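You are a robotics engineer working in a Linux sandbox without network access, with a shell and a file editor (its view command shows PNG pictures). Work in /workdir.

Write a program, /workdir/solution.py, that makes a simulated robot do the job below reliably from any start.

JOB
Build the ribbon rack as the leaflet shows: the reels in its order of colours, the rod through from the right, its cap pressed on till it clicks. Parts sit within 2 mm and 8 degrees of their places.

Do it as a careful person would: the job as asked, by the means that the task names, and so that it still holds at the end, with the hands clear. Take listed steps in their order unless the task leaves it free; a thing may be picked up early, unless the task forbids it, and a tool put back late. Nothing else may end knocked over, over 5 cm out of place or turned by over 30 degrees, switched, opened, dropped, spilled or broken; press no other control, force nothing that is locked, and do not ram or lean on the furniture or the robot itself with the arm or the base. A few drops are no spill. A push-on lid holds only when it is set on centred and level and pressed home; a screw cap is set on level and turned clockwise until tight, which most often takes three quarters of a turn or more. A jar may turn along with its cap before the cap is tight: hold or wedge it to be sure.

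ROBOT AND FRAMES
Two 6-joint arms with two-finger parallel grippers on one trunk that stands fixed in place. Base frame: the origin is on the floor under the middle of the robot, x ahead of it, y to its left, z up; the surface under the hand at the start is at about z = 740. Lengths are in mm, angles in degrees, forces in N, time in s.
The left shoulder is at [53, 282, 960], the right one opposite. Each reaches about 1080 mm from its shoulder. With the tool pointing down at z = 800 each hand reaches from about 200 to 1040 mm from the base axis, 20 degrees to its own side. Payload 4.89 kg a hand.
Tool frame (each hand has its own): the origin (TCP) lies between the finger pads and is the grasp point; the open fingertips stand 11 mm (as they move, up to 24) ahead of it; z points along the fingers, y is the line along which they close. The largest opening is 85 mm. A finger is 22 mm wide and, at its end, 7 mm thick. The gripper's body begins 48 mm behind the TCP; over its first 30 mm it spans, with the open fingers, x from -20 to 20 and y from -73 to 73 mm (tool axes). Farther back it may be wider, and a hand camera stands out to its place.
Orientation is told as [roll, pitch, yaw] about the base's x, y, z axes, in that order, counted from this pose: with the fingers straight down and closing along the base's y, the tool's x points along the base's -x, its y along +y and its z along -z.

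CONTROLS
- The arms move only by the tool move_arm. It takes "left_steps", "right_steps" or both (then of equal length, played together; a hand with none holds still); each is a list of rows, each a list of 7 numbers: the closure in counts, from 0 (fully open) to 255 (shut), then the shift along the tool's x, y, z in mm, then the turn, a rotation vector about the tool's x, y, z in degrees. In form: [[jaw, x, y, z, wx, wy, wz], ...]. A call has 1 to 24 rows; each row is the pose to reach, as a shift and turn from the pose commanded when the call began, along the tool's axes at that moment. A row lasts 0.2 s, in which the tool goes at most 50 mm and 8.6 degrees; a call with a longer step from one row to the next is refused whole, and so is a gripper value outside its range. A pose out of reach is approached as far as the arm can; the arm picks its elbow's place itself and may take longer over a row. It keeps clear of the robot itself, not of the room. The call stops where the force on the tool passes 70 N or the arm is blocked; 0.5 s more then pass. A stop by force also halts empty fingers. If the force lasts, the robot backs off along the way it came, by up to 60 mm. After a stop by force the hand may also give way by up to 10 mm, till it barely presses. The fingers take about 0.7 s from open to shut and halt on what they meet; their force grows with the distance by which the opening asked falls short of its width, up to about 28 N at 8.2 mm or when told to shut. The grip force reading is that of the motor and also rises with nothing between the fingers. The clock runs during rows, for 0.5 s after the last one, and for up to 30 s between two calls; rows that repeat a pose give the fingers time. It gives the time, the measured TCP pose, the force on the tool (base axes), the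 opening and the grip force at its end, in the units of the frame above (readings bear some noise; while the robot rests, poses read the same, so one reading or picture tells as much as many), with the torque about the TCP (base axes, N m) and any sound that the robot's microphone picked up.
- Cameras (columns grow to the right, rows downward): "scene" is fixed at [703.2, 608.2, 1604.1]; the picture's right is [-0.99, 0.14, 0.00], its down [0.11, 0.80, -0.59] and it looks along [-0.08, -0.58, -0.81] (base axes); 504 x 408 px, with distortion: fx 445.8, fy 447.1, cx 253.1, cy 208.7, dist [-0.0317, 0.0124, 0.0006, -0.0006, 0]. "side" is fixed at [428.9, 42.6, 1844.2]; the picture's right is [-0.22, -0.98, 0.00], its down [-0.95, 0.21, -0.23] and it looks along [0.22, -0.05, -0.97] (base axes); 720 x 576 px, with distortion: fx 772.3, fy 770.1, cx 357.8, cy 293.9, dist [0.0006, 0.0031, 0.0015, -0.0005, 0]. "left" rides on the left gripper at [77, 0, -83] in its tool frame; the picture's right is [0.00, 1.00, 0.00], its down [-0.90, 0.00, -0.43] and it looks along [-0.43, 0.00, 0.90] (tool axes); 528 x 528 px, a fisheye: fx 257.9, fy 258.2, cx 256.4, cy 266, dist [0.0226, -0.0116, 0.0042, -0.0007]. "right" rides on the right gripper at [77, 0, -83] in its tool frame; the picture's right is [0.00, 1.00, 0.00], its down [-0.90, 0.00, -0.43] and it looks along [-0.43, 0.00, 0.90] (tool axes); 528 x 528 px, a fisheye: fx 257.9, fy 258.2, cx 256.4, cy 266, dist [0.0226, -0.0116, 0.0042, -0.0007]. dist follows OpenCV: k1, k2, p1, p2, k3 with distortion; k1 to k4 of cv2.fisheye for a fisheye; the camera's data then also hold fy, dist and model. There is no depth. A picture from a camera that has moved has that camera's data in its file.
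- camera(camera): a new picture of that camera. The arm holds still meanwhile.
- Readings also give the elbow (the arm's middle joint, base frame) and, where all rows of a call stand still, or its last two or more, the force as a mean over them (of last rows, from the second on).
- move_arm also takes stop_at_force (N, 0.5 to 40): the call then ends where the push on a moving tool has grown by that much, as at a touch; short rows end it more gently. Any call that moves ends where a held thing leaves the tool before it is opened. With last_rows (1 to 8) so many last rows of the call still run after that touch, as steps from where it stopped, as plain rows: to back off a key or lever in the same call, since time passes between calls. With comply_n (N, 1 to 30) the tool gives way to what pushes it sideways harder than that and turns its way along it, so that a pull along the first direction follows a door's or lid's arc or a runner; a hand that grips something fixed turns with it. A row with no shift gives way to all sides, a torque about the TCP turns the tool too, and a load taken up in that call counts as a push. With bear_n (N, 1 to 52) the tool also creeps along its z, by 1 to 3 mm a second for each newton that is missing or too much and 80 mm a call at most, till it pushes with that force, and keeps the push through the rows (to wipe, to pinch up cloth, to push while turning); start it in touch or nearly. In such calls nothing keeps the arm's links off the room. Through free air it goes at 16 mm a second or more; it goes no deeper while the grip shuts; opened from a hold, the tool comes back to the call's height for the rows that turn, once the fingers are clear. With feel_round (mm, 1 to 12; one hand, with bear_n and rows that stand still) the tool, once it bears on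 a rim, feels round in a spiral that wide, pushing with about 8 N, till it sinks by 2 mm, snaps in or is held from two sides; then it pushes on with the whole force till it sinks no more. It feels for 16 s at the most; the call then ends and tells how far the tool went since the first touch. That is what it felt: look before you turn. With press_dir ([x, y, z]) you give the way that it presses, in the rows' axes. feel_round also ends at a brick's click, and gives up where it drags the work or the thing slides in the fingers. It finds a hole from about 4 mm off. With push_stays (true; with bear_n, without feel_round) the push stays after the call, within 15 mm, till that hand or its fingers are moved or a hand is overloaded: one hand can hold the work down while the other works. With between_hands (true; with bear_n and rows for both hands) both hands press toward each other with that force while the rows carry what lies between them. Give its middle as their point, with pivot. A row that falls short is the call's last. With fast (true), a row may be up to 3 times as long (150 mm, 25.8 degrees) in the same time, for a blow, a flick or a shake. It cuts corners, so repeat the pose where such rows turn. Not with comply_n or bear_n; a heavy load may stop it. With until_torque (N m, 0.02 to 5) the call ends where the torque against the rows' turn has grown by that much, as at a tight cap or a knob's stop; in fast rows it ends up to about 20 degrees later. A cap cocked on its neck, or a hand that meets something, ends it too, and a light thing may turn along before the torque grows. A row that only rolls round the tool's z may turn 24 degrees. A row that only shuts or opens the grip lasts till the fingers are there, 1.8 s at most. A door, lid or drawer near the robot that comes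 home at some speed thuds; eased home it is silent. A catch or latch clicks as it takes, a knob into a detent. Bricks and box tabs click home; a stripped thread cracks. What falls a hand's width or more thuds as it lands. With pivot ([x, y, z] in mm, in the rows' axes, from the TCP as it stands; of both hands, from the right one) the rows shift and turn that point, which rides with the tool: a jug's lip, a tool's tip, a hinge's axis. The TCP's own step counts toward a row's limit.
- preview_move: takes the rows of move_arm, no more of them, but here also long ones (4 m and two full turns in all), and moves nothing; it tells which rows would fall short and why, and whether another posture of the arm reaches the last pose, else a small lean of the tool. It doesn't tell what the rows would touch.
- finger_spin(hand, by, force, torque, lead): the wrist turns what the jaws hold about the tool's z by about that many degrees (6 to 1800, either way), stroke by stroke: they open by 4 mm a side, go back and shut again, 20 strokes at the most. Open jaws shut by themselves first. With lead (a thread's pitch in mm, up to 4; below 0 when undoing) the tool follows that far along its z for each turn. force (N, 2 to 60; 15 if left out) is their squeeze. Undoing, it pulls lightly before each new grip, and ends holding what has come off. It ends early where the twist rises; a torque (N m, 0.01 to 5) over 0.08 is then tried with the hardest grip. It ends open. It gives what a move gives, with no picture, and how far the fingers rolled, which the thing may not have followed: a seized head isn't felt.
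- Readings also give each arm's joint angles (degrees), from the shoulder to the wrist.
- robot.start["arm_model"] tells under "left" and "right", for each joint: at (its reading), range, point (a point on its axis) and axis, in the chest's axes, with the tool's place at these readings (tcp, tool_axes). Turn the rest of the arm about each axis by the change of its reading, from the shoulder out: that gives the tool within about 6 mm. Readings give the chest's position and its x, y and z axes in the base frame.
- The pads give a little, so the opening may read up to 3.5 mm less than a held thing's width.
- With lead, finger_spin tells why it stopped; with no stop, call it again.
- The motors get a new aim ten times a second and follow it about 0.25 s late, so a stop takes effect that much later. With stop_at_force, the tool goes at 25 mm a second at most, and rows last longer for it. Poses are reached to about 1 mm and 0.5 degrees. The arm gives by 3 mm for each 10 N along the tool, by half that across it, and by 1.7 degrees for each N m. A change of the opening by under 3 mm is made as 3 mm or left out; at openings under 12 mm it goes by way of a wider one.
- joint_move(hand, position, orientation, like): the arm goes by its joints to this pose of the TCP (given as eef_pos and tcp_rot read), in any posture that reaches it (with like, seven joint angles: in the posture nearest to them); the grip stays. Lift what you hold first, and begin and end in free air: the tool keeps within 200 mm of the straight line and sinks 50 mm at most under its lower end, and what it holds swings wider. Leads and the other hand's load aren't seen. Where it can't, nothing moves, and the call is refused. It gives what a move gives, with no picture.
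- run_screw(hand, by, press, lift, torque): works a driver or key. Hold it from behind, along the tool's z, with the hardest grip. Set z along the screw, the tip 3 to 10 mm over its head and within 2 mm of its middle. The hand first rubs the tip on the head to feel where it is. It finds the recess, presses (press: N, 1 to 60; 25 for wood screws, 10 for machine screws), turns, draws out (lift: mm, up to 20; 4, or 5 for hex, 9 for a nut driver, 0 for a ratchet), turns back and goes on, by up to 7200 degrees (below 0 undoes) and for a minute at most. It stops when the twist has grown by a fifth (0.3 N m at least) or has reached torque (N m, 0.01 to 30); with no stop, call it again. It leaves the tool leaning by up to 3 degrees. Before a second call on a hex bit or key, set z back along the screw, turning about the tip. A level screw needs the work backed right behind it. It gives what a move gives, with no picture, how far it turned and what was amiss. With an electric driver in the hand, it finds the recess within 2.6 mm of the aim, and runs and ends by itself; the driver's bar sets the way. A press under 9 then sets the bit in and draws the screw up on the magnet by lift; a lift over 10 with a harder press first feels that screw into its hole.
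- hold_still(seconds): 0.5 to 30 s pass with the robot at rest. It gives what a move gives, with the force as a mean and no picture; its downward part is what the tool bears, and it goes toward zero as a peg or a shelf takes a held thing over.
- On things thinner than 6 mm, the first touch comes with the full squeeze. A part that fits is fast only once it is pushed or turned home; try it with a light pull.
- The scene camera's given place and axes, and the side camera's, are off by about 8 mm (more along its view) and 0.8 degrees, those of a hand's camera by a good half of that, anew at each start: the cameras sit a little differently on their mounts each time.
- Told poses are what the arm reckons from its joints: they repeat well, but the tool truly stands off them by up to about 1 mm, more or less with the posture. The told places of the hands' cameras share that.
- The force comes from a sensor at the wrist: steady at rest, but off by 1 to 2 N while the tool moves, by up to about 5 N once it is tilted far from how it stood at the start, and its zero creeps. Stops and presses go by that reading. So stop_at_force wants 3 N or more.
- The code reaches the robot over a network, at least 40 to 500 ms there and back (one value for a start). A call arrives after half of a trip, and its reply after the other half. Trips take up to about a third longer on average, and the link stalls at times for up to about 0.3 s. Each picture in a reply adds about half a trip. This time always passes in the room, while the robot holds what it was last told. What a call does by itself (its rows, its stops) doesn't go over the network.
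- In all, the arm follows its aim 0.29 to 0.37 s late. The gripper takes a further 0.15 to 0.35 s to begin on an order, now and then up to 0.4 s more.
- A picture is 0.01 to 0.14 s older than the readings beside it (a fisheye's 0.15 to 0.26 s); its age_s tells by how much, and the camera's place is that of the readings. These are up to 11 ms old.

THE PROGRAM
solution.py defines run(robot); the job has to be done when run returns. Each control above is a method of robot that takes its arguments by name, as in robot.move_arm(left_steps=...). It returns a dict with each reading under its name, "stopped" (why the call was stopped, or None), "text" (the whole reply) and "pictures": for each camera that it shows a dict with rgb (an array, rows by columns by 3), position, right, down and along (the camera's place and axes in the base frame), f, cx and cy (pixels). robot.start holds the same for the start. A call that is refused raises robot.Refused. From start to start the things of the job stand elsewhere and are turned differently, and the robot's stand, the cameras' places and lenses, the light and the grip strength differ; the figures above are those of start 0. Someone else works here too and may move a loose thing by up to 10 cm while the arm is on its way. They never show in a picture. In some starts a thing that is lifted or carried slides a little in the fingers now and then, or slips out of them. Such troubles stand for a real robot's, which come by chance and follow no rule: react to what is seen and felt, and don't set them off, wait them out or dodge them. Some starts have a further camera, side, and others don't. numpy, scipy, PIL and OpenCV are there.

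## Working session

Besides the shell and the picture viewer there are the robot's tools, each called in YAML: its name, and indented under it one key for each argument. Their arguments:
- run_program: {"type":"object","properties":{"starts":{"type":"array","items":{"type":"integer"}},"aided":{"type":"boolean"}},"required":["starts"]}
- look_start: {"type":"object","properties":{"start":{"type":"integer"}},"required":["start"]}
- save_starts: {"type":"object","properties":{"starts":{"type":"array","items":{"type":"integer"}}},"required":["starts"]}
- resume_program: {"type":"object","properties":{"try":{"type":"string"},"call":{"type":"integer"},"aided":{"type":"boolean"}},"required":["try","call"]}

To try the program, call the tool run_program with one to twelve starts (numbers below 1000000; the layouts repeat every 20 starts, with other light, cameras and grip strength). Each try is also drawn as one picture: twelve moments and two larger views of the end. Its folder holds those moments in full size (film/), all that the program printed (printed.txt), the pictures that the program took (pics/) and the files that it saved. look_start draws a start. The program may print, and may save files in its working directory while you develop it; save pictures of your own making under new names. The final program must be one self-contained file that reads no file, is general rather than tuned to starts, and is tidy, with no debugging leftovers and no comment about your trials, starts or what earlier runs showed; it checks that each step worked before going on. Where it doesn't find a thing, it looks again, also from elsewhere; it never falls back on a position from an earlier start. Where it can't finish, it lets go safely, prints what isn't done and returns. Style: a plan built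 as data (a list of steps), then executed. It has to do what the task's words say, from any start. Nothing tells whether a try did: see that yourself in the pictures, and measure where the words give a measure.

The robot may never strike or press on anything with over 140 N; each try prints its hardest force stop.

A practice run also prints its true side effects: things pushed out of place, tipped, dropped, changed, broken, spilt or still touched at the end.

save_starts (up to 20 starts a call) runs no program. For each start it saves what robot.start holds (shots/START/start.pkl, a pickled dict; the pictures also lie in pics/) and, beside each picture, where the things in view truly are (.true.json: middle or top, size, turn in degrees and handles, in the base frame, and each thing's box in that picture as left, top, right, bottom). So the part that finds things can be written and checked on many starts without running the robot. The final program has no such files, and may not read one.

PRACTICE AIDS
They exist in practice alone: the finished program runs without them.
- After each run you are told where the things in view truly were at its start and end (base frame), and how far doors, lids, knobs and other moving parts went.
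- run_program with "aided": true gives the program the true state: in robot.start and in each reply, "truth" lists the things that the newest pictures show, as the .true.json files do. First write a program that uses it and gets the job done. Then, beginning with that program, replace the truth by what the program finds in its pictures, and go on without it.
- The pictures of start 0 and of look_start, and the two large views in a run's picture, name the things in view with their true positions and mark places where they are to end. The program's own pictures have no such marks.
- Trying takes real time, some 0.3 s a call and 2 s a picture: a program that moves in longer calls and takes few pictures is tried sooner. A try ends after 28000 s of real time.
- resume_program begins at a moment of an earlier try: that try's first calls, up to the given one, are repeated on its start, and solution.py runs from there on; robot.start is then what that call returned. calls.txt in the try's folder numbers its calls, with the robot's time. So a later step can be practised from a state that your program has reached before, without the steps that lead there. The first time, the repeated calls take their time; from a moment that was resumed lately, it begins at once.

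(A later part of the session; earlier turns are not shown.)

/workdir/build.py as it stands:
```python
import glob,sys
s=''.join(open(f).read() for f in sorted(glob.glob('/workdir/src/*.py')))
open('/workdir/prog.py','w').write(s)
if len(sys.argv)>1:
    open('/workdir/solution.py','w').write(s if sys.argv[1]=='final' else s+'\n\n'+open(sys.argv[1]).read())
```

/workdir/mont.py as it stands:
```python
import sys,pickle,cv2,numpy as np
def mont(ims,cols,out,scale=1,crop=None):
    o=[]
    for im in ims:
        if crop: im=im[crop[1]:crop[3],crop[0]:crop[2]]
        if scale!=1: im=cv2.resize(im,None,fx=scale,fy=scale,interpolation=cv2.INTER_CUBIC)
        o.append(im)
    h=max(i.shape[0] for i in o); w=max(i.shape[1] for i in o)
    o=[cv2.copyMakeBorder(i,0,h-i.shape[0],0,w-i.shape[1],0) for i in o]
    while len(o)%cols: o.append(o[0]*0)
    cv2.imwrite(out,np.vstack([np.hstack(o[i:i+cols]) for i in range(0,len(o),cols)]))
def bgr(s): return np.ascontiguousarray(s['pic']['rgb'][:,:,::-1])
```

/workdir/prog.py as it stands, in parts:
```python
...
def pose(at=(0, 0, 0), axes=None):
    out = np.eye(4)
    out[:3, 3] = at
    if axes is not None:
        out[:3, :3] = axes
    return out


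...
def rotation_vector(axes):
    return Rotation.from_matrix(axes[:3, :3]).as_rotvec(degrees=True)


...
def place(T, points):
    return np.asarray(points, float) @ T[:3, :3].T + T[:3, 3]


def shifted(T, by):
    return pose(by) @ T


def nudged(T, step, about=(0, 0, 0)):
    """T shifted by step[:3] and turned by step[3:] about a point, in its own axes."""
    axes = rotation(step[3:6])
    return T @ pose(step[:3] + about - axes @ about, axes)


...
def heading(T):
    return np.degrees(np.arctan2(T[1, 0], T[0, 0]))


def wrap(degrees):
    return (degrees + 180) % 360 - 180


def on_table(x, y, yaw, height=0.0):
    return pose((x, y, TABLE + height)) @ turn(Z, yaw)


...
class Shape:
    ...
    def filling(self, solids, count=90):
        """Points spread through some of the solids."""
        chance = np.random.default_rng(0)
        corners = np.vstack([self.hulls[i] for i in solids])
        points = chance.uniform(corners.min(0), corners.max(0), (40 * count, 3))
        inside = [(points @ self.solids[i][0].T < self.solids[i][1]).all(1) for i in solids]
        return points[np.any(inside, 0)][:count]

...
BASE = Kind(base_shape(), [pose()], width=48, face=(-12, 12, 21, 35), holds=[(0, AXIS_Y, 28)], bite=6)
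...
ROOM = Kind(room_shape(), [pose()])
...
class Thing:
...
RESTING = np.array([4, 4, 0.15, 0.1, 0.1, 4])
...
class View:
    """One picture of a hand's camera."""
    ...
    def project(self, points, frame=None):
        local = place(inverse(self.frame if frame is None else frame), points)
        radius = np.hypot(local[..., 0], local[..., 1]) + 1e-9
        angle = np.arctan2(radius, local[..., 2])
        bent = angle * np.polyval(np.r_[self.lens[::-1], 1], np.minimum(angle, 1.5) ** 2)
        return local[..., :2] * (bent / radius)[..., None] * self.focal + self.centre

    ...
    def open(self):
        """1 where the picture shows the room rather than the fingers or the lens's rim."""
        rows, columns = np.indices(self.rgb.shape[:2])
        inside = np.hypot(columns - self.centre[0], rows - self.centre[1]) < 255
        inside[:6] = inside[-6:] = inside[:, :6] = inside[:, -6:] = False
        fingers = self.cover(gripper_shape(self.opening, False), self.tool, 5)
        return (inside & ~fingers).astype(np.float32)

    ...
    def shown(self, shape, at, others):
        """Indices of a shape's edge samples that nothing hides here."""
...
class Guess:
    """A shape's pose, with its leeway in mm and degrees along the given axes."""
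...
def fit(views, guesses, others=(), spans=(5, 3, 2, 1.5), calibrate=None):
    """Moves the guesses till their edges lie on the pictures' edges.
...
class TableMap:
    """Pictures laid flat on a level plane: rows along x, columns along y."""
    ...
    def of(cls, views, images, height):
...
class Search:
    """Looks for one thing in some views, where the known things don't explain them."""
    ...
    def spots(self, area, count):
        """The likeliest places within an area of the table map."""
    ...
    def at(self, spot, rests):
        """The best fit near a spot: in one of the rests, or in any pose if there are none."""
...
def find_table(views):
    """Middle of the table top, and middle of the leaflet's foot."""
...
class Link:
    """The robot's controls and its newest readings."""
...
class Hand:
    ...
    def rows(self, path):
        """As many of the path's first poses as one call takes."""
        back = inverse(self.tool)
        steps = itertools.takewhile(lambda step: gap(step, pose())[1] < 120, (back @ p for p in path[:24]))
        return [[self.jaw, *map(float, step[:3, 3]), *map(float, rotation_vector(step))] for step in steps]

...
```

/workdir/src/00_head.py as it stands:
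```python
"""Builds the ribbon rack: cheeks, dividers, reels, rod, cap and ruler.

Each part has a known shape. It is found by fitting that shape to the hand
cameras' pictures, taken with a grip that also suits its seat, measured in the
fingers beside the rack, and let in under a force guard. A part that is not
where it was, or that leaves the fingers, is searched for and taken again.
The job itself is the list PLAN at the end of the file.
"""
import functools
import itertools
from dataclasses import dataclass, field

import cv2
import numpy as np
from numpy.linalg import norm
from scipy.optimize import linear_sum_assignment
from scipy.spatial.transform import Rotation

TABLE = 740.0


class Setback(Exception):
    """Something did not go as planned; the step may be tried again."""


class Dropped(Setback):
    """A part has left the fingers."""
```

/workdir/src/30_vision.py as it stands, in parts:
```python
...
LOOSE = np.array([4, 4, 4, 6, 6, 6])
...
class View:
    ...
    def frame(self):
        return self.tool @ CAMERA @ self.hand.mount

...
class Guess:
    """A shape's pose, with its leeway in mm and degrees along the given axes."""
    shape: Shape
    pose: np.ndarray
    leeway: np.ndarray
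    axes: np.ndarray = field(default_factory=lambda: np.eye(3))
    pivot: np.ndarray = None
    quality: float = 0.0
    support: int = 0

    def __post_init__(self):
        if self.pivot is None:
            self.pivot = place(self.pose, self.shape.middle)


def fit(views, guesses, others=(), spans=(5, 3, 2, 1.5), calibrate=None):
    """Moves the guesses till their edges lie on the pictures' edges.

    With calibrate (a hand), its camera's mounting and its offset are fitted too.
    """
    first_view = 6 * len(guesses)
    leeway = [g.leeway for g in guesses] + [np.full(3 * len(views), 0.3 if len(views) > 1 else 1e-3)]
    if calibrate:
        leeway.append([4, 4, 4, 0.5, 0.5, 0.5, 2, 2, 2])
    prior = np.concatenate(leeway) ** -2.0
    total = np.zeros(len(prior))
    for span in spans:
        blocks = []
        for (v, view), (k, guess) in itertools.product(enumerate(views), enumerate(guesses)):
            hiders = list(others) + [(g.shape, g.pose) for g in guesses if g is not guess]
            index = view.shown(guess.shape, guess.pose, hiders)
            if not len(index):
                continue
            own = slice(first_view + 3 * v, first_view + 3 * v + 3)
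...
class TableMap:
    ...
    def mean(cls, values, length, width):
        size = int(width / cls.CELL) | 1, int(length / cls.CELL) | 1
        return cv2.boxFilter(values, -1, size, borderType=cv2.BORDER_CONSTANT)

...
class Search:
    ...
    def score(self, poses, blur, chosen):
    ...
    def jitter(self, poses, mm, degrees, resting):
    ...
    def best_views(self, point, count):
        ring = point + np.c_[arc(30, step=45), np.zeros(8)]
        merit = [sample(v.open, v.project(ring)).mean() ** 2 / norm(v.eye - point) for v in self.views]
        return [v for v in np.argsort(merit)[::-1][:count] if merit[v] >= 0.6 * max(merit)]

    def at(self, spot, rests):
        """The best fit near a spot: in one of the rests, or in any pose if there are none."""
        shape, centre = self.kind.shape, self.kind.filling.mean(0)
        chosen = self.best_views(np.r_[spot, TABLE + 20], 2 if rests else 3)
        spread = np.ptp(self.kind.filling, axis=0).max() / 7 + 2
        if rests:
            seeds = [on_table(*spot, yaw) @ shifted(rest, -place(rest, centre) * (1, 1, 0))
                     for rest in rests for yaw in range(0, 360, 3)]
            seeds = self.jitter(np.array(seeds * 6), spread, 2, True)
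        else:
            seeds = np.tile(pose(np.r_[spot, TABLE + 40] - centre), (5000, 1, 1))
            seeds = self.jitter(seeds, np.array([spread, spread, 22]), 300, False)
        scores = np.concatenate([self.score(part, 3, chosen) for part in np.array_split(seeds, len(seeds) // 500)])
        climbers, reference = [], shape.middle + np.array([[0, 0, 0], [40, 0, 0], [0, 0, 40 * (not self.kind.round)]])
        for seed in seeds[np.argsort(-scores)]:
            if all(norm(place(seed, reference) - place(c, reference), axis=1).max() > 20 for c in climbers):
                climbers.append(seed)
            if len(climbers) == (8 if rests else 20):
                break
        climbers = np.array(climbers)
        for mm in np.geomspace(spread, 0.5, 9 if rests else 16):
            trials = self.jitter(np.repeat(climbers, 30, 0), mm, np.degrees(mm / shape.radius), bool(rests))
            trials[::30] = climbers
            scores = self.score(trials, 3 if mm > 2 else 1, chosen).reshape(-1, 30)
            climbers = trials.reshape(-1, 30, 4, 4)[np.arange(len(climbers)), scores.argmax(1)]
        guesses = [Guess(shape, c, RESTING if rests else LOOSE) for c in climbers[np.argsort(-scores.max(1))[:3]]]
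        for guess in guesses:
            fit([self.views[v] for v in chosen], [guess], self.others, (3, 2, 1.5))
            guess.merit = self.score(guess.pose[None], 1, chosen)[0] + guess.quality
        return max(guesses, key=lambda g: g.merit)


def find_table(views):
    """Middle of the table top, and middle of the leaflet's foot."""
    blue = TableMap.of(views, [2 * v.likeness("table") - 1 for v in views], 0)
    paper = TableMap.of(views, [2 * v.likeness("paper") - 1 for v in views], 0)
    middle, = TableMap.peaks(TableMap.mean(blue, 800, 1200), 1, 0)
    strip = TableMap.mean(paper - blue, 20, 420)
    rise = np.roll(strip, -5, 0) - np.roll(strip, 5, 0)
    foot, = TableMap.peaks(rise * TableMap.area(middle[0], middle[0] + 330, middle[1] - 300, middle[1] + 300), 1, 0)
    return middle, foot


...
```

```bash
cd /workdir; cat > off.py <<'E'
# offline helpers
from prog import *
import pickle,glob,time,sys
from mont import mont
np.set_printoptions(precision=2,suppress=True,linewidth=170)
class R0: pass
def load(f):
    shots=pickle.load(open(f,'rb')); r=R0(); r.start=shots[0]; L=Link(r)
    H={s:Hand(L,s) for s in('left','right')}; views=[]
    for s in shots:
        L.readings=s; v=View(H[s['cam']],s['pic']); v.tag=s['tag']; v.shot=s; views.append(v)
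    return views,H,shots[0].get('truth')
def start(n): return load(glob.glob(f'/workdir/runs/00[67]_start{n}/e.pkl')[0])
def draw(v,things,scale=2,crop=False,others=(),col=(0,255,0)):
    im=cv2.resize(v.rgb[:,:,::-1],None,fx=scale,fy=scale,interpolation=cv2.INTER_CUBIC); P=[]
    for i,(sh,T) in enumerate(things):
        idx=v.shown(sh,T,[t for j,t in enumerate(things) if j!=i]+list(others))
        for p in (v.project(place(T,sh.points[idx]))+.5)*scale-.5:
            cv2.circle(im,tuple(int(round(a*4)) for a in p),3,col,-1,cv2.LINE_AA,2); P.append(p)
    if crop and P:
        P=np.array(P); lo=np.maximum(P.min(0)-crop,0).astype(int); hi=(P.max(0)+crop).astype(int); im=im[lo[1]:hi[1],lo[0]:hi[0]]
    return im
def topview(views,h=0):
    return np.dstack([TableMap.of(views,[v.rgb[...,c].astype(np.float32) for v in views],h) for c in (2,1,0)]).astype(np.uint8)
def cell(p): return tuple(int(round(a)) for a in ((np.array(p[:2])-TableMap.ORIGIN)/TableMap.CELL)[::-1])
E
python3 - <<'E'
from off import *
ims=[]
for n in (40,43,49,52):
    V,H,T=start(n); S=[v for v in V if v.tag=='survey']; t=time.time()
    m,f=find_table(S); print(n,m,f,time.time()-t)
    im=topview(S).copy(); cv2.circle(im,cell(f),4,(0,0,255),-1); cv2.circle(im,cell(m),4,(0,255,0),-1); ims.append(im[::-1,::-1])
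mont(ims,2,'v/a.png')
E
```

```text
40 [680.   0.] [888.   4.] 0.9599006175994873
43 [632.   4.] [834.   2.] 0.8122861385345459
49 [726. -52.] [934. -44.] 0.811129093170166
52 [730.  -4.] [940.   6.] 0.8267385959625244
```

View /workdir/v/a.png

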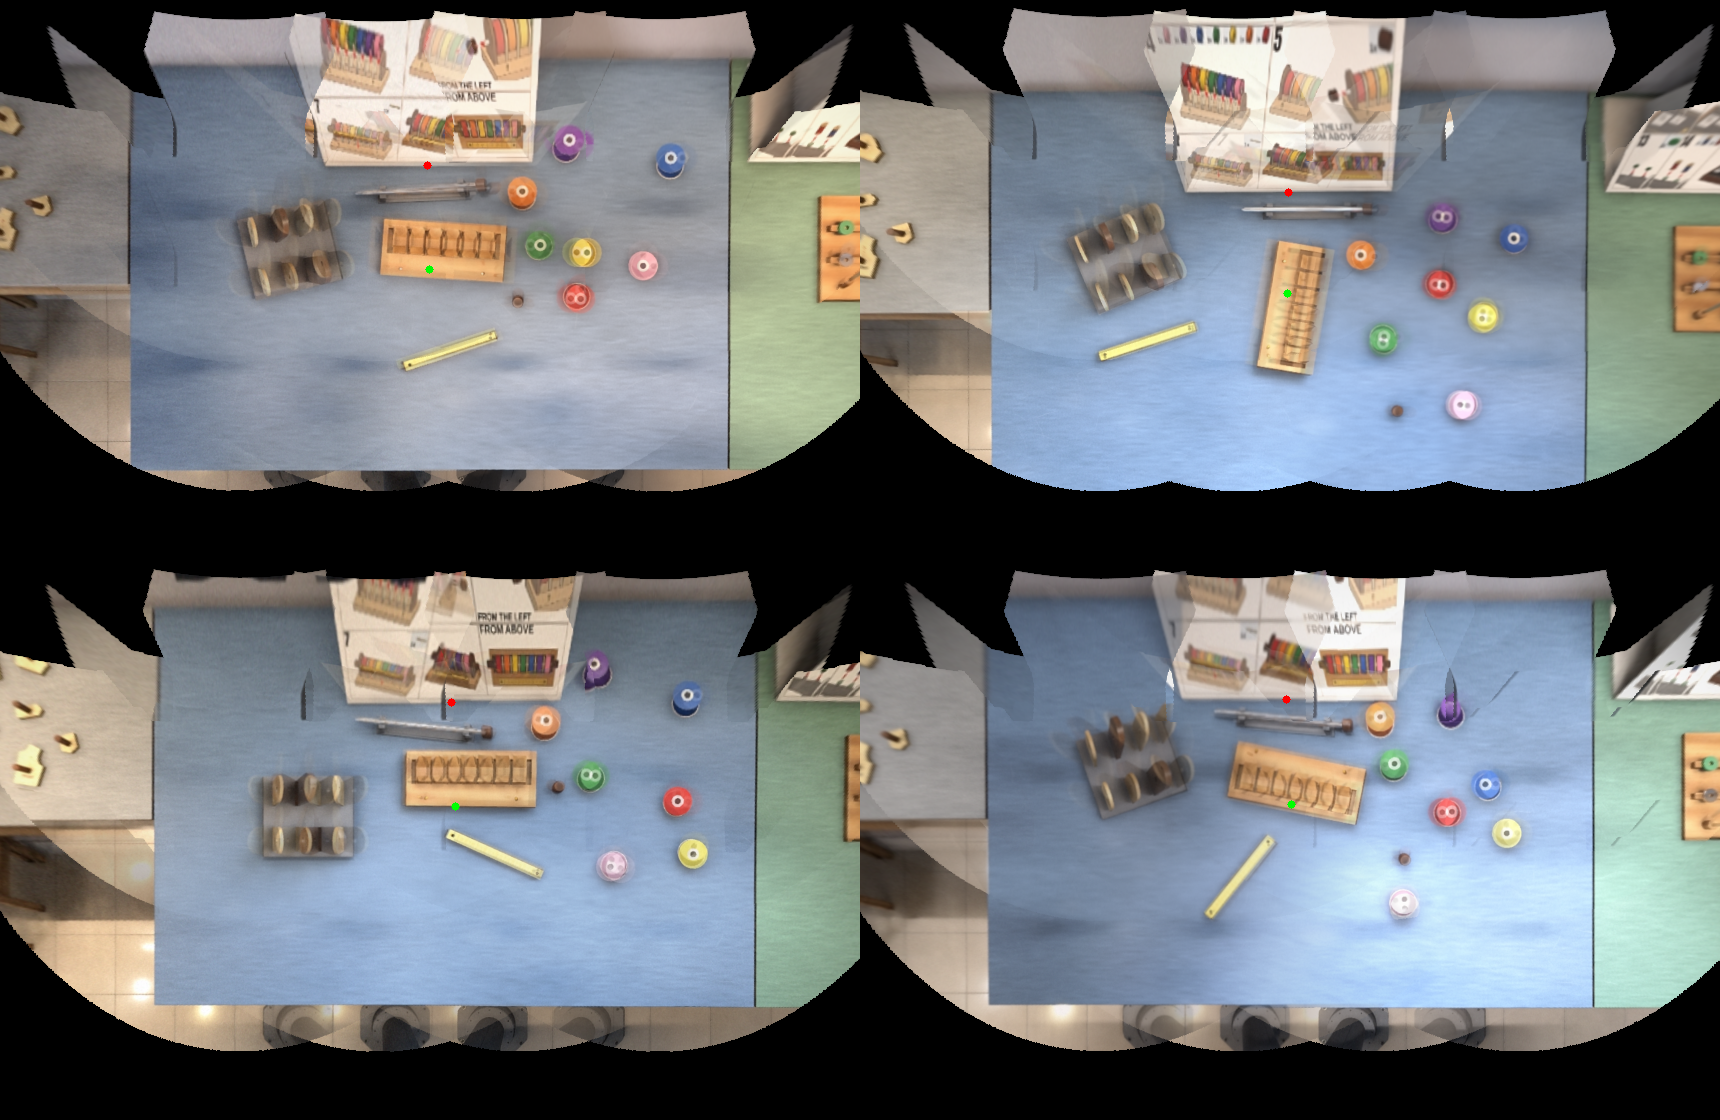

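```bash
cd /workdir
cat > t_base.py <<'E'
from off import *
for n in map(int,sys.argv[1:]):
    V,H,T=start(n); S=[v for v in V if v.tag=='survey']; t=time.time()
    m,f=find_table(S)
    room=Thing('room',ROOM,pose=on_table(*f,0))
    area=TableMap.area(m[0]-390,f[0]+190,m[1]-590,m[1]+590)
    base=Thing('base',BASE,'wood'); s=Search(base,S,[room]); sp=s.spots(area,2)
    gs=[s.at(p,BASE.rests) for p in sp]; g=max(gs,key=lambda g:g.merit)
    tb=T[0]; t1=time.time()-t
    out=f"{n} foot {f-m} merit {[round(g.merit,2) for g in gs]} err {g.pose[:2,3]-tb['centre'][:2]} {wrap(heading(g.pose)-tb['yaw']):.1f} t {t1:.1f}"
    for side in ('right','left'):
        C=[v for v in V if v.tag=='calib' and v.hand.side==side]
        G=Guess(BASE.shape,g.pose,RESTING*(1 if side=='right' else 1e-3))
        fit(C,[G],[(ROOM.shape,room.pose)],(8,6,4,3,2,1.5,1.5),calibrate=H[side]); g=G
        h=H[side]; out+=f"\n    {side} {len(C)} q {G.quality:.2f} mount {h.mount[:3,3]} {rotation_vector(h.mount)} off {h.offset} err {g.pose[:2,3]-tb['centre'][:2]} {wrap(heading(g.pose)-tb['yaw']):.1f}"
    print(out,round(time.time()-t,1),flush=True)
E
export OMP_NUM_THREADS=1 OPENBLAS_NUM_THREADS=1; python3 t_base.py $(seq 40 49) > o1 2>&1 & python3 t_base.py $(seq 50 59) > o2 2>&1; wait; cat o1 o2
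```

```text
40 foot [208.   4.] merit [np.float64(1.42), np.float64(1.43)] err [2.52 2.58] -0.1 t 3.1
    right 5 q 0.85 mount [-3.31 -1.   -0.9 ] [0.43 0.22 0.13] off [0.37 0.46 0.04] err [1.03 0.8 ] -0.2
    left 4 q 0.85 mount [ 4.24  1.06 -4.15] [-0.21  0.01  0.13] off [ 0.    0.43 -0.47] err [1.03 0.8 ] -0.2 3.5
41 foot [202.  -2.] merit [np.float64(1.59), np.float64(1.59)] err [-4.69 -0.64] 0.1 t 3.0
    right 5 q 0.84 mount [ 2.41  5.95 -4.38] [-0.09  0.15  0.17] off [-0.99 -0.16  0.07] err [-0.69  0.01] -0.2
    left 5 q 0.68 mount [0.37 2.97 1.8 ] [-0.12 -0.04  0.33] off [ 0.14 -0.52  0.98] err [-0.69  0.01] -0.2 3.4
42 foot [200.   0.] merit [np.float64(1.95), np.float64(1.95)] err [-2.34 -3.6 ] -0.1 t 3.0
    right 5 q 0.77 mount [ 3.86  0.36 -0.3 ] [-0.28 -0.02 -0.1 ] off [-0.39 -0.6   0.52] err [-0.76 -1.15] -0.1
    left 5 q 0.83 mount [3.08 1.85 1.56] [-0.13  0.21  0.18] off [-1.3  -1.22  0.28] err [-0.76 -1.15] -0.1 3.4
43 foot [202.  -2.] merit [np.float64(1.26), np.float64(1.37)] err [-1.21  0.64] -0.7 t 3.1
    right 5 q 0.83 mount [-4.09  4.43 -4.65] [ 0.3  -0.02 -0.22] off [-0.44  0.14  0.07] err [0.53 0.12] -0.7
    left 5 q 0.69 mount [ 2.73  5.48 -3.86] [ 0.1  -0.11  0.44] off [-1.51  1.17 -2.11] err [0.53 0.12] -0.7 3.6
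44 foot [210.  -6.] merit [np.float64(1.64), np.float64(1.64)] err [ 4.65 -1.69] 0.3 t 3.1
    right 5 q 0.88 mount [ 2.2  -2.35 -6.39] [-0.1   0.03 -0.13] off [ 0.93 -0.23  0.02] err [ 0.93 -0.75] 0.1
    left 4 q 0.75 mount [-2.02 -2.01 -4.68] [-0.37 -0.28  0.24] off [ 0.23  2.08 -5.82] err [ 0.93 -0.75] 0.1 3.5
45 foot [210.   2.] merit [np.float64(1.84), np.float64(1.54)] err [-5.08 -3.73] 0.1 t 3.0
    right 4 q 0.62 mount [-0.12  2.2  -2.09] [0.17 0.44 0.45] off [-0.49 -0.57 -1.25] err [-3.1  -1.39] 0.3
    left 5 q 0.76 mount [ 0.65 -0.18  1.24] [-0.54  0.49 -0.04] off [-2.81 -0.81  0.95] err [-3.1  -1.39] 0.3 3.4
46 foot [220.   6.] merit [np.float64(1.64), np.float64(1.64)] err [2.88 3.32] -0.6 t 3.1
    right 4 q 0.87 mount [-3.71 -1.51  2.41] [-0.04  0.3  -0.3 ] off [0.42 0.44 1.12] err [1.22 1.57] -0.2
    left 4 q 0.83 mount [-4.26 -2.44  3.2 ] [0.25 0.05 0.18] off [ 0.37  1.59 -0.17] err [1.22 1.57] -0.2 3.5
47 foot [212.   6.] merit [np.float64(1.58), np.float64(1.58)] err [ 0.07 -4.5 ] -0.2 t 3.0
    right 4 q 0.75 mount [ 2.08 -1.28 -3.5 ] [-0.45  0.52  0.3 ] off [ 0.05 -0.6  -4.95] err [-0.11 -2.08] -0.3
    left 4 q 0.87 mount [ 2.87  1.11 -3.97] [-0.41  0.08 -0.12] off [-0.38 -1.67  0.16] err [-0.11 -2.08] -0.3 3.3
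48 foot [204.   2.] merit [np.float64(1.35), np.float64(1.35)] err [-3.69  0.38] 0.2 t 2.9
    right 4 q 0.75 mount [-3.63  2.31 -3.73] [-0.45 -0.04 -0.  ] off [-0.69 -0.15  3.41] err [-0.93  0.99] -0.2
    left 5 q 0.85 mount [-1.7   5.5  -7.99] [-0.38 -0.12  0.53] off [-1.03  1.09 -0.28] err [-0.93  0.99] -0.2 3.3
49 foot [208.   8.] merit [np.float64(1.32), np.float64(1.32)] err [-0.24 -2.61] 0.1 t 3.2
    right 4 q 0.87 mount [-0.12 -0.6  -3.19] [-0.38  0.56 -0.08] off [-0.16 -0.58 -0.51] err [ 0.44 -0.25] 0.2
    left 3 q 0.83 mount [ -1.78   2.   -11.14] [-0.31 -0.08  0.12] off [ 0.59 -0.86  0.56] err [ 0.44 -0.25] 0.2 3.5
50 foot [210.   4.] merit [np.float64(1.32), np.float64(1.32)] err [-5.51 -2.22] 0.5 t 3.1
    right 5 q 0.54 mount [-1.01 -2.63  7.54] [ 0.05 -0.16  1.17] off [-0.84  0.03  8.51] err [-2.11 -2.38] -1.2
    left 5 q 0.78 mount [3.17 5.05 0.03] [-0.04 -0.69  1.55] off [-0.79 -1.14  0.49] err [-2.11 -2.38] -1.2 3.6
51 foot [202.   0.] merit [np.float64(1.83), np.float64(1.83)] err [-2.64 -2.44] 0.3 t 3.1
    right 5 q 0.85 mount [ 1.37  2.07 -1.94] [-0.38  0.08  0.2 ] off [-0.62 -0.39 -0.78] err [-0.18 -0.88] 0.3
    left 5 q 0.87 mount [ 2.86  3.91 -1.37] [ 0.32 -0.19  0.07] off [ 0.18 -0.46 -0.56] err [-0.18 -0.88] 0.3 3.5
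52 foot [210.  10.] merit [np.float64(1.41), np.float64(1.41)] err [-0.27  0.71] -0.1 t 3.0
    right 4 q 0.68 mount [ 4.19  2.97 -2.79] [-0.18  0.3   0.01] off [-0.06 -0.06 -2.46] err [0.05 0.96] 0.1
    left 4 q 0.83 mount [-0.53  0.61 -3.69] [ 0.29  0.   -0.15] off [0.55 0.86 0.21] err [0.05 0.96] 0.1 3.4
53 foot [202.   0.] merit [np.float64(1.86), np.float64(1.53)] err [ 1.2  -5.62] -0.1 t 3.1
    right 5 q 0.69 mount [-3.03  2.8  -3.35] [0.06 0.14 0.17] off [-0.43 -1.04 -1.44] err [ 2.92 -1.46] -0.5
    left 5 q 0.76 mount [ 4.51 -0.28 -1.4 ] [ 0.21 -0.4   0.31] off [ 2.56  0.88 -0.23] err [ 2.92 -1.46] -0.5 3.5
54 foot [208.   2.] merit [np.float64(1.74), np.float64(1.39)] err [-5.06  5.55] 0.2 t 3.1
    right 5 q 0.70 mount [-2.74  4.76  5.56] [ 0.36 -0.19  0.39] off [-0.91  0.78 -0.46] err [-1.46  2.44] -0.2
    left 5 q 0.80 mount [-3.4   4.16 -8.2 ] [0.2  0.09 0.09] off [-1.43  2.71  0.86] err [-1.46  2.44] -0.2 3.5
55 foot [210.  -4.] merit [np.float64(1.85), np.float64(1.72)] err [-4.52  3.29] 0.6 t 3.0
    right 5 q 0.76 mount [0.12 2.51 0.05] [-0.07 -0.57  0.34] off [-0.8   0.44  0.93] err [-1.31  1.52] -0.0
    left 5 q 0.79 mount [-1.11  0.3  -1.36] [-0.1   0.19 -0.09] off [-1.18  1.65 -0.67] err [-1.31  1.52] -0.0 3.5
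56 foot [204.  -2.] merit [np.float64(1.32), np.float64(1.32)] err [-0.71 -0.77] -0.2 t 3.1
    right 4 q 0.82 mount [ -0.14   1.2  -10.32] [-0.43 -0.07 -0.09] off [-0.09 -0.17  0.3 ] err [-0.33 -0.07] -0.1
    left 5 q 0.80 mount [ -0.9    1.5  -11.45] [-0.    0.11 -0.14] off [-0.07 -0.58 -0.11] err [-0.33 -0.07] -0.1 3.5
57 foot [218.  -2.] merit [np.float64(1.29), np.float64(1.29)] err [0.1  1.72] 0.2 t 3.0
    right 5 q 0.84 mount [-3.71 -1.99  4.22] [-0.09  0.15  0.46] off [-0.17  0.42  0.45] err [0.79 0.04] -0.2
    left 4 q 0.65 mount [1.75 1.22 6.46] [0.29 0.64 0.1 ] off [ 0.73 -2.17  1.71] err [0.79 0.04] -0.2 3.4
58 foot [204.  -4.] merit [np.float64(1.8), np.float64(1.8)] err [ 0.54 -0.84] -0.6 t 3.0
    right 5 q 0.85 mount [4.99 0.97 1.04] [ 0.02 -0.14 -0.42] off [ 0.12 -0.3   0.38] err [0.07 0.36] -0.3
    left 5 q 0.83 mount [-0.79 -4.64  1.94] [-0.1  -0.03 -0.22] off [ 0.38 -0.13  0.38] err [0.07 0.36] -0.3 3.5
59 foot [204.  -4.] merit [np.float64(1.59), np.float64(1.59)] err [-0.31 -2.28] 0.2 t 3.0
    right 5 q 0.85 mount [ 2.53  2.65 -7.11] [ 0.23 -0.03  0.17] off [-0.09 -0.56  0.36] err [ 0.07 -0.02] 0.1
    left 4 q 0.84 mount [-0.14  1.08 -0.97] [-0.2   0.39  0.27] off [-0.78 -0.26 -0.7 ] err [ 0.07 -0.02] 0.1 3.5
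```

```bash
cd /workdir; python3 - <<'E'
s=open('src/30_vision.py').read()
s=s.replace('''def fit(views, guesses, others=(), spans=(5, 3, 2, 1.5), calibrate=None):
    """Moves the guesses till their edges lie on the pictures' edges.

    With calibrate (a hand), its camera's mounting and its offset are fitted too.
    """
''','''def fit(views, guesses, others=(), spans=(5, 3, 2, 1.5)):
    """Moves the guesses till their edges lie on the pictures' edges."""
''')
s=s.replace('''    if calibrate:
        leeway.append([4, 4, 4, 0.5, 0.5, 0.5, 2, 2, 2])
''','')
s=s.replace('''            if calibrate:
                twist = np.radians(np.cross(points - frame[:3, 3], pull))
                rows[:, -9:] = -np.hstack([pull @ frame[:3, :3], twist @ frame[:3, :3], pull])
''','')
s=s.replace('''        if calibrate:
            calibrate.mount = nudged(calibrate.mount, step[-9:-3])
            calibrate.offset = calibrate.offset + step[-3:]
''','')
s=s.replace('''    support: int = 0
''','''    support: int = 0
    merit: float = 0.0
''')
a=s.index("    def at(self, spot, rests):"); b=s.index("def find_table")
s=s[:a]+'''    def at(self, spot, rests):
        """The best fit near a spot: in one of the rests, or in any pose if there are none."""
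        centre = self.kind.filling.mean(0)
        spread = np.ptp(self.kind.filling, axis=0).max() / 7 + 2
        if rests:
            seeds = [on_table(*spot, yaw) @ shifted(rest, -place(rest, centre) * (1, 1, 0))
                     for rest in rests for yaw in range(0, 360, 3)]
            return self.climb(self.jitter(np.array(seeds * 6), spread, 2, True), spread, True, 8)
        seeds = np.tile(pose(np.r_[spot, TABLE + 40] - centre), (5000, 1, 1))
        return self.climb(self.jitter(seeds, np.array([spread, spread, 22]), 300, False), spread, False, 20)

    def near(self, at, mm, degrees, resting=False):
        """The best fit close to a pose."""
        return self.climb(self.jitter(np.tile(at, (500, 1, 1)), mm, degrees, resting), mm / 2, resting, 4, 4)

    def climb(self, seeds, spread, resting, count, apart=20):
        """Improves the best few of some poses by trial, then by fitting."""
        shape = self.kind.shape
        chosen = self.best_views(place(seeds[0], self.kind.filling.mean(0)), 2 if resting else 3)
        scores = np.concatenate([self.score(part, 3, chosen) for part in np.array_split(seeds, len(seeds) // 500)])
        climbers, marks = [], shape.middle + np.array([[0, 0, 0], [40, 0, 0], [0, 0, 40 * (not self.kind.round)]])
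        for seed in seeds[np.argsort(-scores)]:
            if all(norm(place(seed, marks) - place(c, marks), axis=1).max() > apart for c in climbers):
                climbers.append(seed)
            if len(climbers) == count:
                break
        climbers = np.array(climbers)
        for mm in np.geomspace(spread, 0.5, int(np.log(2 * spread) * (2 if resting else 4)) + 2):
            trials = self.jitter(np.repeat(climbers, 30, 0), mm, np.degrees(mm / shape.radius), resting)
            trials[::30] = climbers
            scores = self.score(trials, 3 if mm > 2 else 1, chosen).reshape(-1, 30)
            climbers = trials.reshape(-1, 30, 4, 4)[np.arange(len(climbers)), scores.argmax(1)]
        guesses = [Guess(shape, c, RESTING if resting else LOOSE) for c in climbers[np.argsort(-scores.max(1))[:3]]]
        for guess in guesses:
            fit([self.views[v] for v in chosen], [guess], self.others, (3, 2, 1.5))
            guess.merit = self.score(guess.pose[None], 1, chosen)[0] + guess.quality
        return max(guesses, key=lambda g: g.merit)


def calibrate(hands, views, base, known):
    """Fits the cameras' mountings and the hands' offsets to views of the base; gives the base's pose."""
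    corners = BASE.shape.corners[::5]
    found = [Search(base, [view], known).near(base.pose, 5, 1) for view in views]
    sightings = [(view, view.project(place(guess.pose, corners)))
                 for view, guess in zip(views, found) if guess.quality > 0.55]
    leeway = np.r_[20, 20, 5, np.tile([5, 5, 5, 0.5, 0.5, 0.5, 0.6, 0.6, 0.6], len(hands))]

    def adopt(values):
        for hand, own in zip(hands, values[3:].reshape(-1, 9)):
            hand.mount, hand.offset = nudged(pose(), own[:6]), own[6:]
        return on_table(*(base.pose[:2, 3] + values[:2]), heading(base.pose) + values[2])

    def misfit(values):
        points = place(adopt(values), corners)
        errors = [(view.project(points) - pixels).ravel() / np.sqrt(len(corners) / 8) for view, pixels in sightings]
        return np.concatenate(errors + [0.4 * values / leeway])

    result = least_squares(misfit, np.zeros(len(leeway)), loss="soft_l1", f_scale=0.4)
    calibrate.info = [round(g.quality, 2) for g in found], [round(norm(v.project(place(adopt(result.x), corners)) - p, axis=1).mean(), 2) for v, p in sightings]
    return adopt(result.x)


'''+s[b:]
open('src/30_vision.py','w').write(s)
s=open('src/00_head.py').read().replace("import linear_sum_assignment","import least_squares, linear_sum_assignment"); open('src/00_head.py','w').write(s)
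E
python3 build.py
cat > t_base.py <<'E'
from off import *
for n in map(int,sys.argv[1:]):
    V,H,T=start(n); S=[v for v in V if v.tag=='survey']; t=time.time()
    m,f=find_table(S)
    room=Thing('room',ROOM,pose=on_table(*f,0))
    area=TableMap.area(m[0]-390,f[0]+190,m[1]-590,m[1]+590)
    base=Thing('base',BASE,'wood'); s=Search(base,S,[room]); sp=s.spots(area,2)
    gs=[s.at(p,BASE.rests) for p in sp]; g=max(gs,key=lambda g:g.merit)
    tb=T[0]; t1=time.time(); base.pose=g.pose
    C=[v for v in V if v.tag=='calib']
    P=calibrate(list(H.values()),C,base,[room])
    print(n,'err',P[:2,3]-tb['centre'][:2],round(wrap(heading(P)-tb['yaw']),1),'t',round(time.time()-t1,1),'q',np.array(calibrate.info[0]).min(),'res',np.array(calibrate.info[1]),'off',H['left'].offset,H['right'].offset,flush=True)
    pickle.dump(dict(m=m,f=f,base=P,cal={k:(h.mount,h.offset) for k,h in H.items()}),open(f'v/cal{n}.pkl','wb'))
E
export OMP_NUM_THREADS=1 OPENBLAS_NUM_THREADS=1; python3 t_base.py $(seq 40 49) > o1 2>&1 & python3 t_base.py $(seq 50 59) > o2 2>&1; wait; cat o1 o2
```

```text
40 err [0.82 0.35] -0.3 t 2.6 q 0.84 res [0.09 0.13 0.17 0.18 0.14 0.16 0.13 0.24 0.22] off [-0.18 -0.04 -0.41] [0.18 0.04 0.18]
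41 err [0.15 0.25] 0.0 t 3.0 q 0.82 res [0.12 0.11 0.15 0.2  0.19 0.2  0.18 0.23 0.27 0.24] off [ 0.15 -0.09 -0.15] [-0.15  0.09  0.25]
42 err [0.26 0.09] -0.1 t 3.2 q 0.82 res [0.15 0.14 0.11 0.2  0.18 0.04 0.2  0.29 0.15 0.16] off [-0.3   0.03  0.33] [ 0.29 -0.04 -0.03]
43 err [0.48 0.39] -0.6 t 3.1 q 0.79 res [0.14 0.08 0.22 0.16 0.18 0.18 0.23 0.32 0.16 0.16] off [ 0.48 -0.43  0.18] [-0.48  0.42 -0.08]
44 err [ 0.13 -0.69] -0.0 t 2.6 q 0.83 res [0.11 0.18 0.21 0.29 0.13 0.22 0.3  0.29 0.26] off [-0.17  0.14 -0.75] [ 0.18 -0.14  0.4 ]
45 err [0.32 0.21] 0.2 t 2.7 q 0.84 res [0.11 0.17 0.24 0.15 0.08 0.18 0.22 0.29 0.15] off [ 0.09 -0.03  0.13] [-0.09  0.03 -0.3 ]
46 err [0.79 0.53] -0.4 t 2.4 q 0.82 res [0.05 0.15 0.17 0.12 0.15 0.33 0.22 0.12] off [-0.02  0.55 -0.19] [ 0.02 -0.55  0.93]
47 err [-0.05 -0.37] -0.5 t 2.4 q 0.84 res [0.17 0.22 0.19 0.14 0.16 0.16 0.27 0.24] off [-0.29  0.06  0.38] [ 0.29 -0.07  0.27]
48 err [-0.    0.11] -0.2 t 2.7 q 0.79 res [0.13 0.19 0.21 0.13 0.15 0.12 0.14 0.07 0.07] off [-0.07  0.2  -0.24] [ 0.06 -0.2  -0.22]
49 err [0.19 0.42] 0.1 t 2.1 q 0.84 res [0.09 0.12 0.16 0.09 0.11 0.17 0.1 ] off [ 0.38 -0.11  0.51] [-0.38  0.1  -0.21]
50 err [-1.02 -0.22] -0.2 t 3.0 q 0.81 res [0.22 0.38 0.15 0.35 0.13 0.15 0.24 0.25 0.22 0.17] off [-0.21  0.33  0.14] [ 0.2  -0.33 -0.16]
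51 err [ 0.07 -0.46] 0.5 t 2.9 q 0.83 res [0.17 0.18 0.17 0.27 0.29 0.14 0.17 0.19 0.18 0.23] off [ 0.41 -0.02 -0.01] [-0.41  0.02 -0.29]
52 err [-0.22  0.01] -0.1 t 2.6 q 0.82 res [0.12 0.08 0.13 0.08 0.1  0.18 0.19 0.15] off [ 0.38 -0.06  0.24] [-0.38  0.06  0.2 ]
53 err [ 0.12 -0.68] -0.2 t 3.0 q 0.8 res [0.07 0.09 0.04 0.11 0.11 0.14 0.18 0.21 0.3  0.22] off [ 0.56  0.31 -0.37] [-0.56 -0.32  0.22]
54 err [0.38 0.13] -0.1 t 2.9 q 0.77 res [0.22 0.12 0.15 0.15 0.18 0.18 0.18 0.1  0.23 0.22] off [0.4  0.43 0.3 ] [-0.41 -0.42 -0.33]
55 err [-0.24 -0.07] -0.2 t 2.9 q 0.78 res [0.15 0.26 0.16 0.22 0.11 0.23 0.28 0.39 0.33 0.26] off [-0.09  0.02  0.13] [ 0.08 -0.02  0.49]
56 err [-0.26  0.27] -0.1 t 2.8 q 0.76 res [0.11 0.16 0.17 0.14 0.25 0.19 0.11 0.19 0.24] off [-0.   -0.19 -0.08] [ 0.    0.19 -0.06]
57 err [ 1.04 -0.56] -0.1 t 2.7 q 0.81 res [0.23 0.17 0.24 0.39 0.41 0.29 0.37 0.26 0.17] off [-0.1   0.13  0.55] [ 0.1  -0.13  0.03]
58 err [-0.18  0.57] -0.2 t 2.9 q 0.81 res [0.07 0.21 0.21 0.2  0.12 0.09 0.15 0.16 0.19 0.14] off [0.14 0.09 0.4 ] [-0.13 -0.09  0.3 ]
59 err [0.5  0.37] 0.2 t 2.8 q 0.78 res [0.27 0.28 0.28 0.11 0.19 0.16 0.21 0.17 0.12] off [-0.34  0.16 -0.71] [ 0.34 -0.16  0.3 ]
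```

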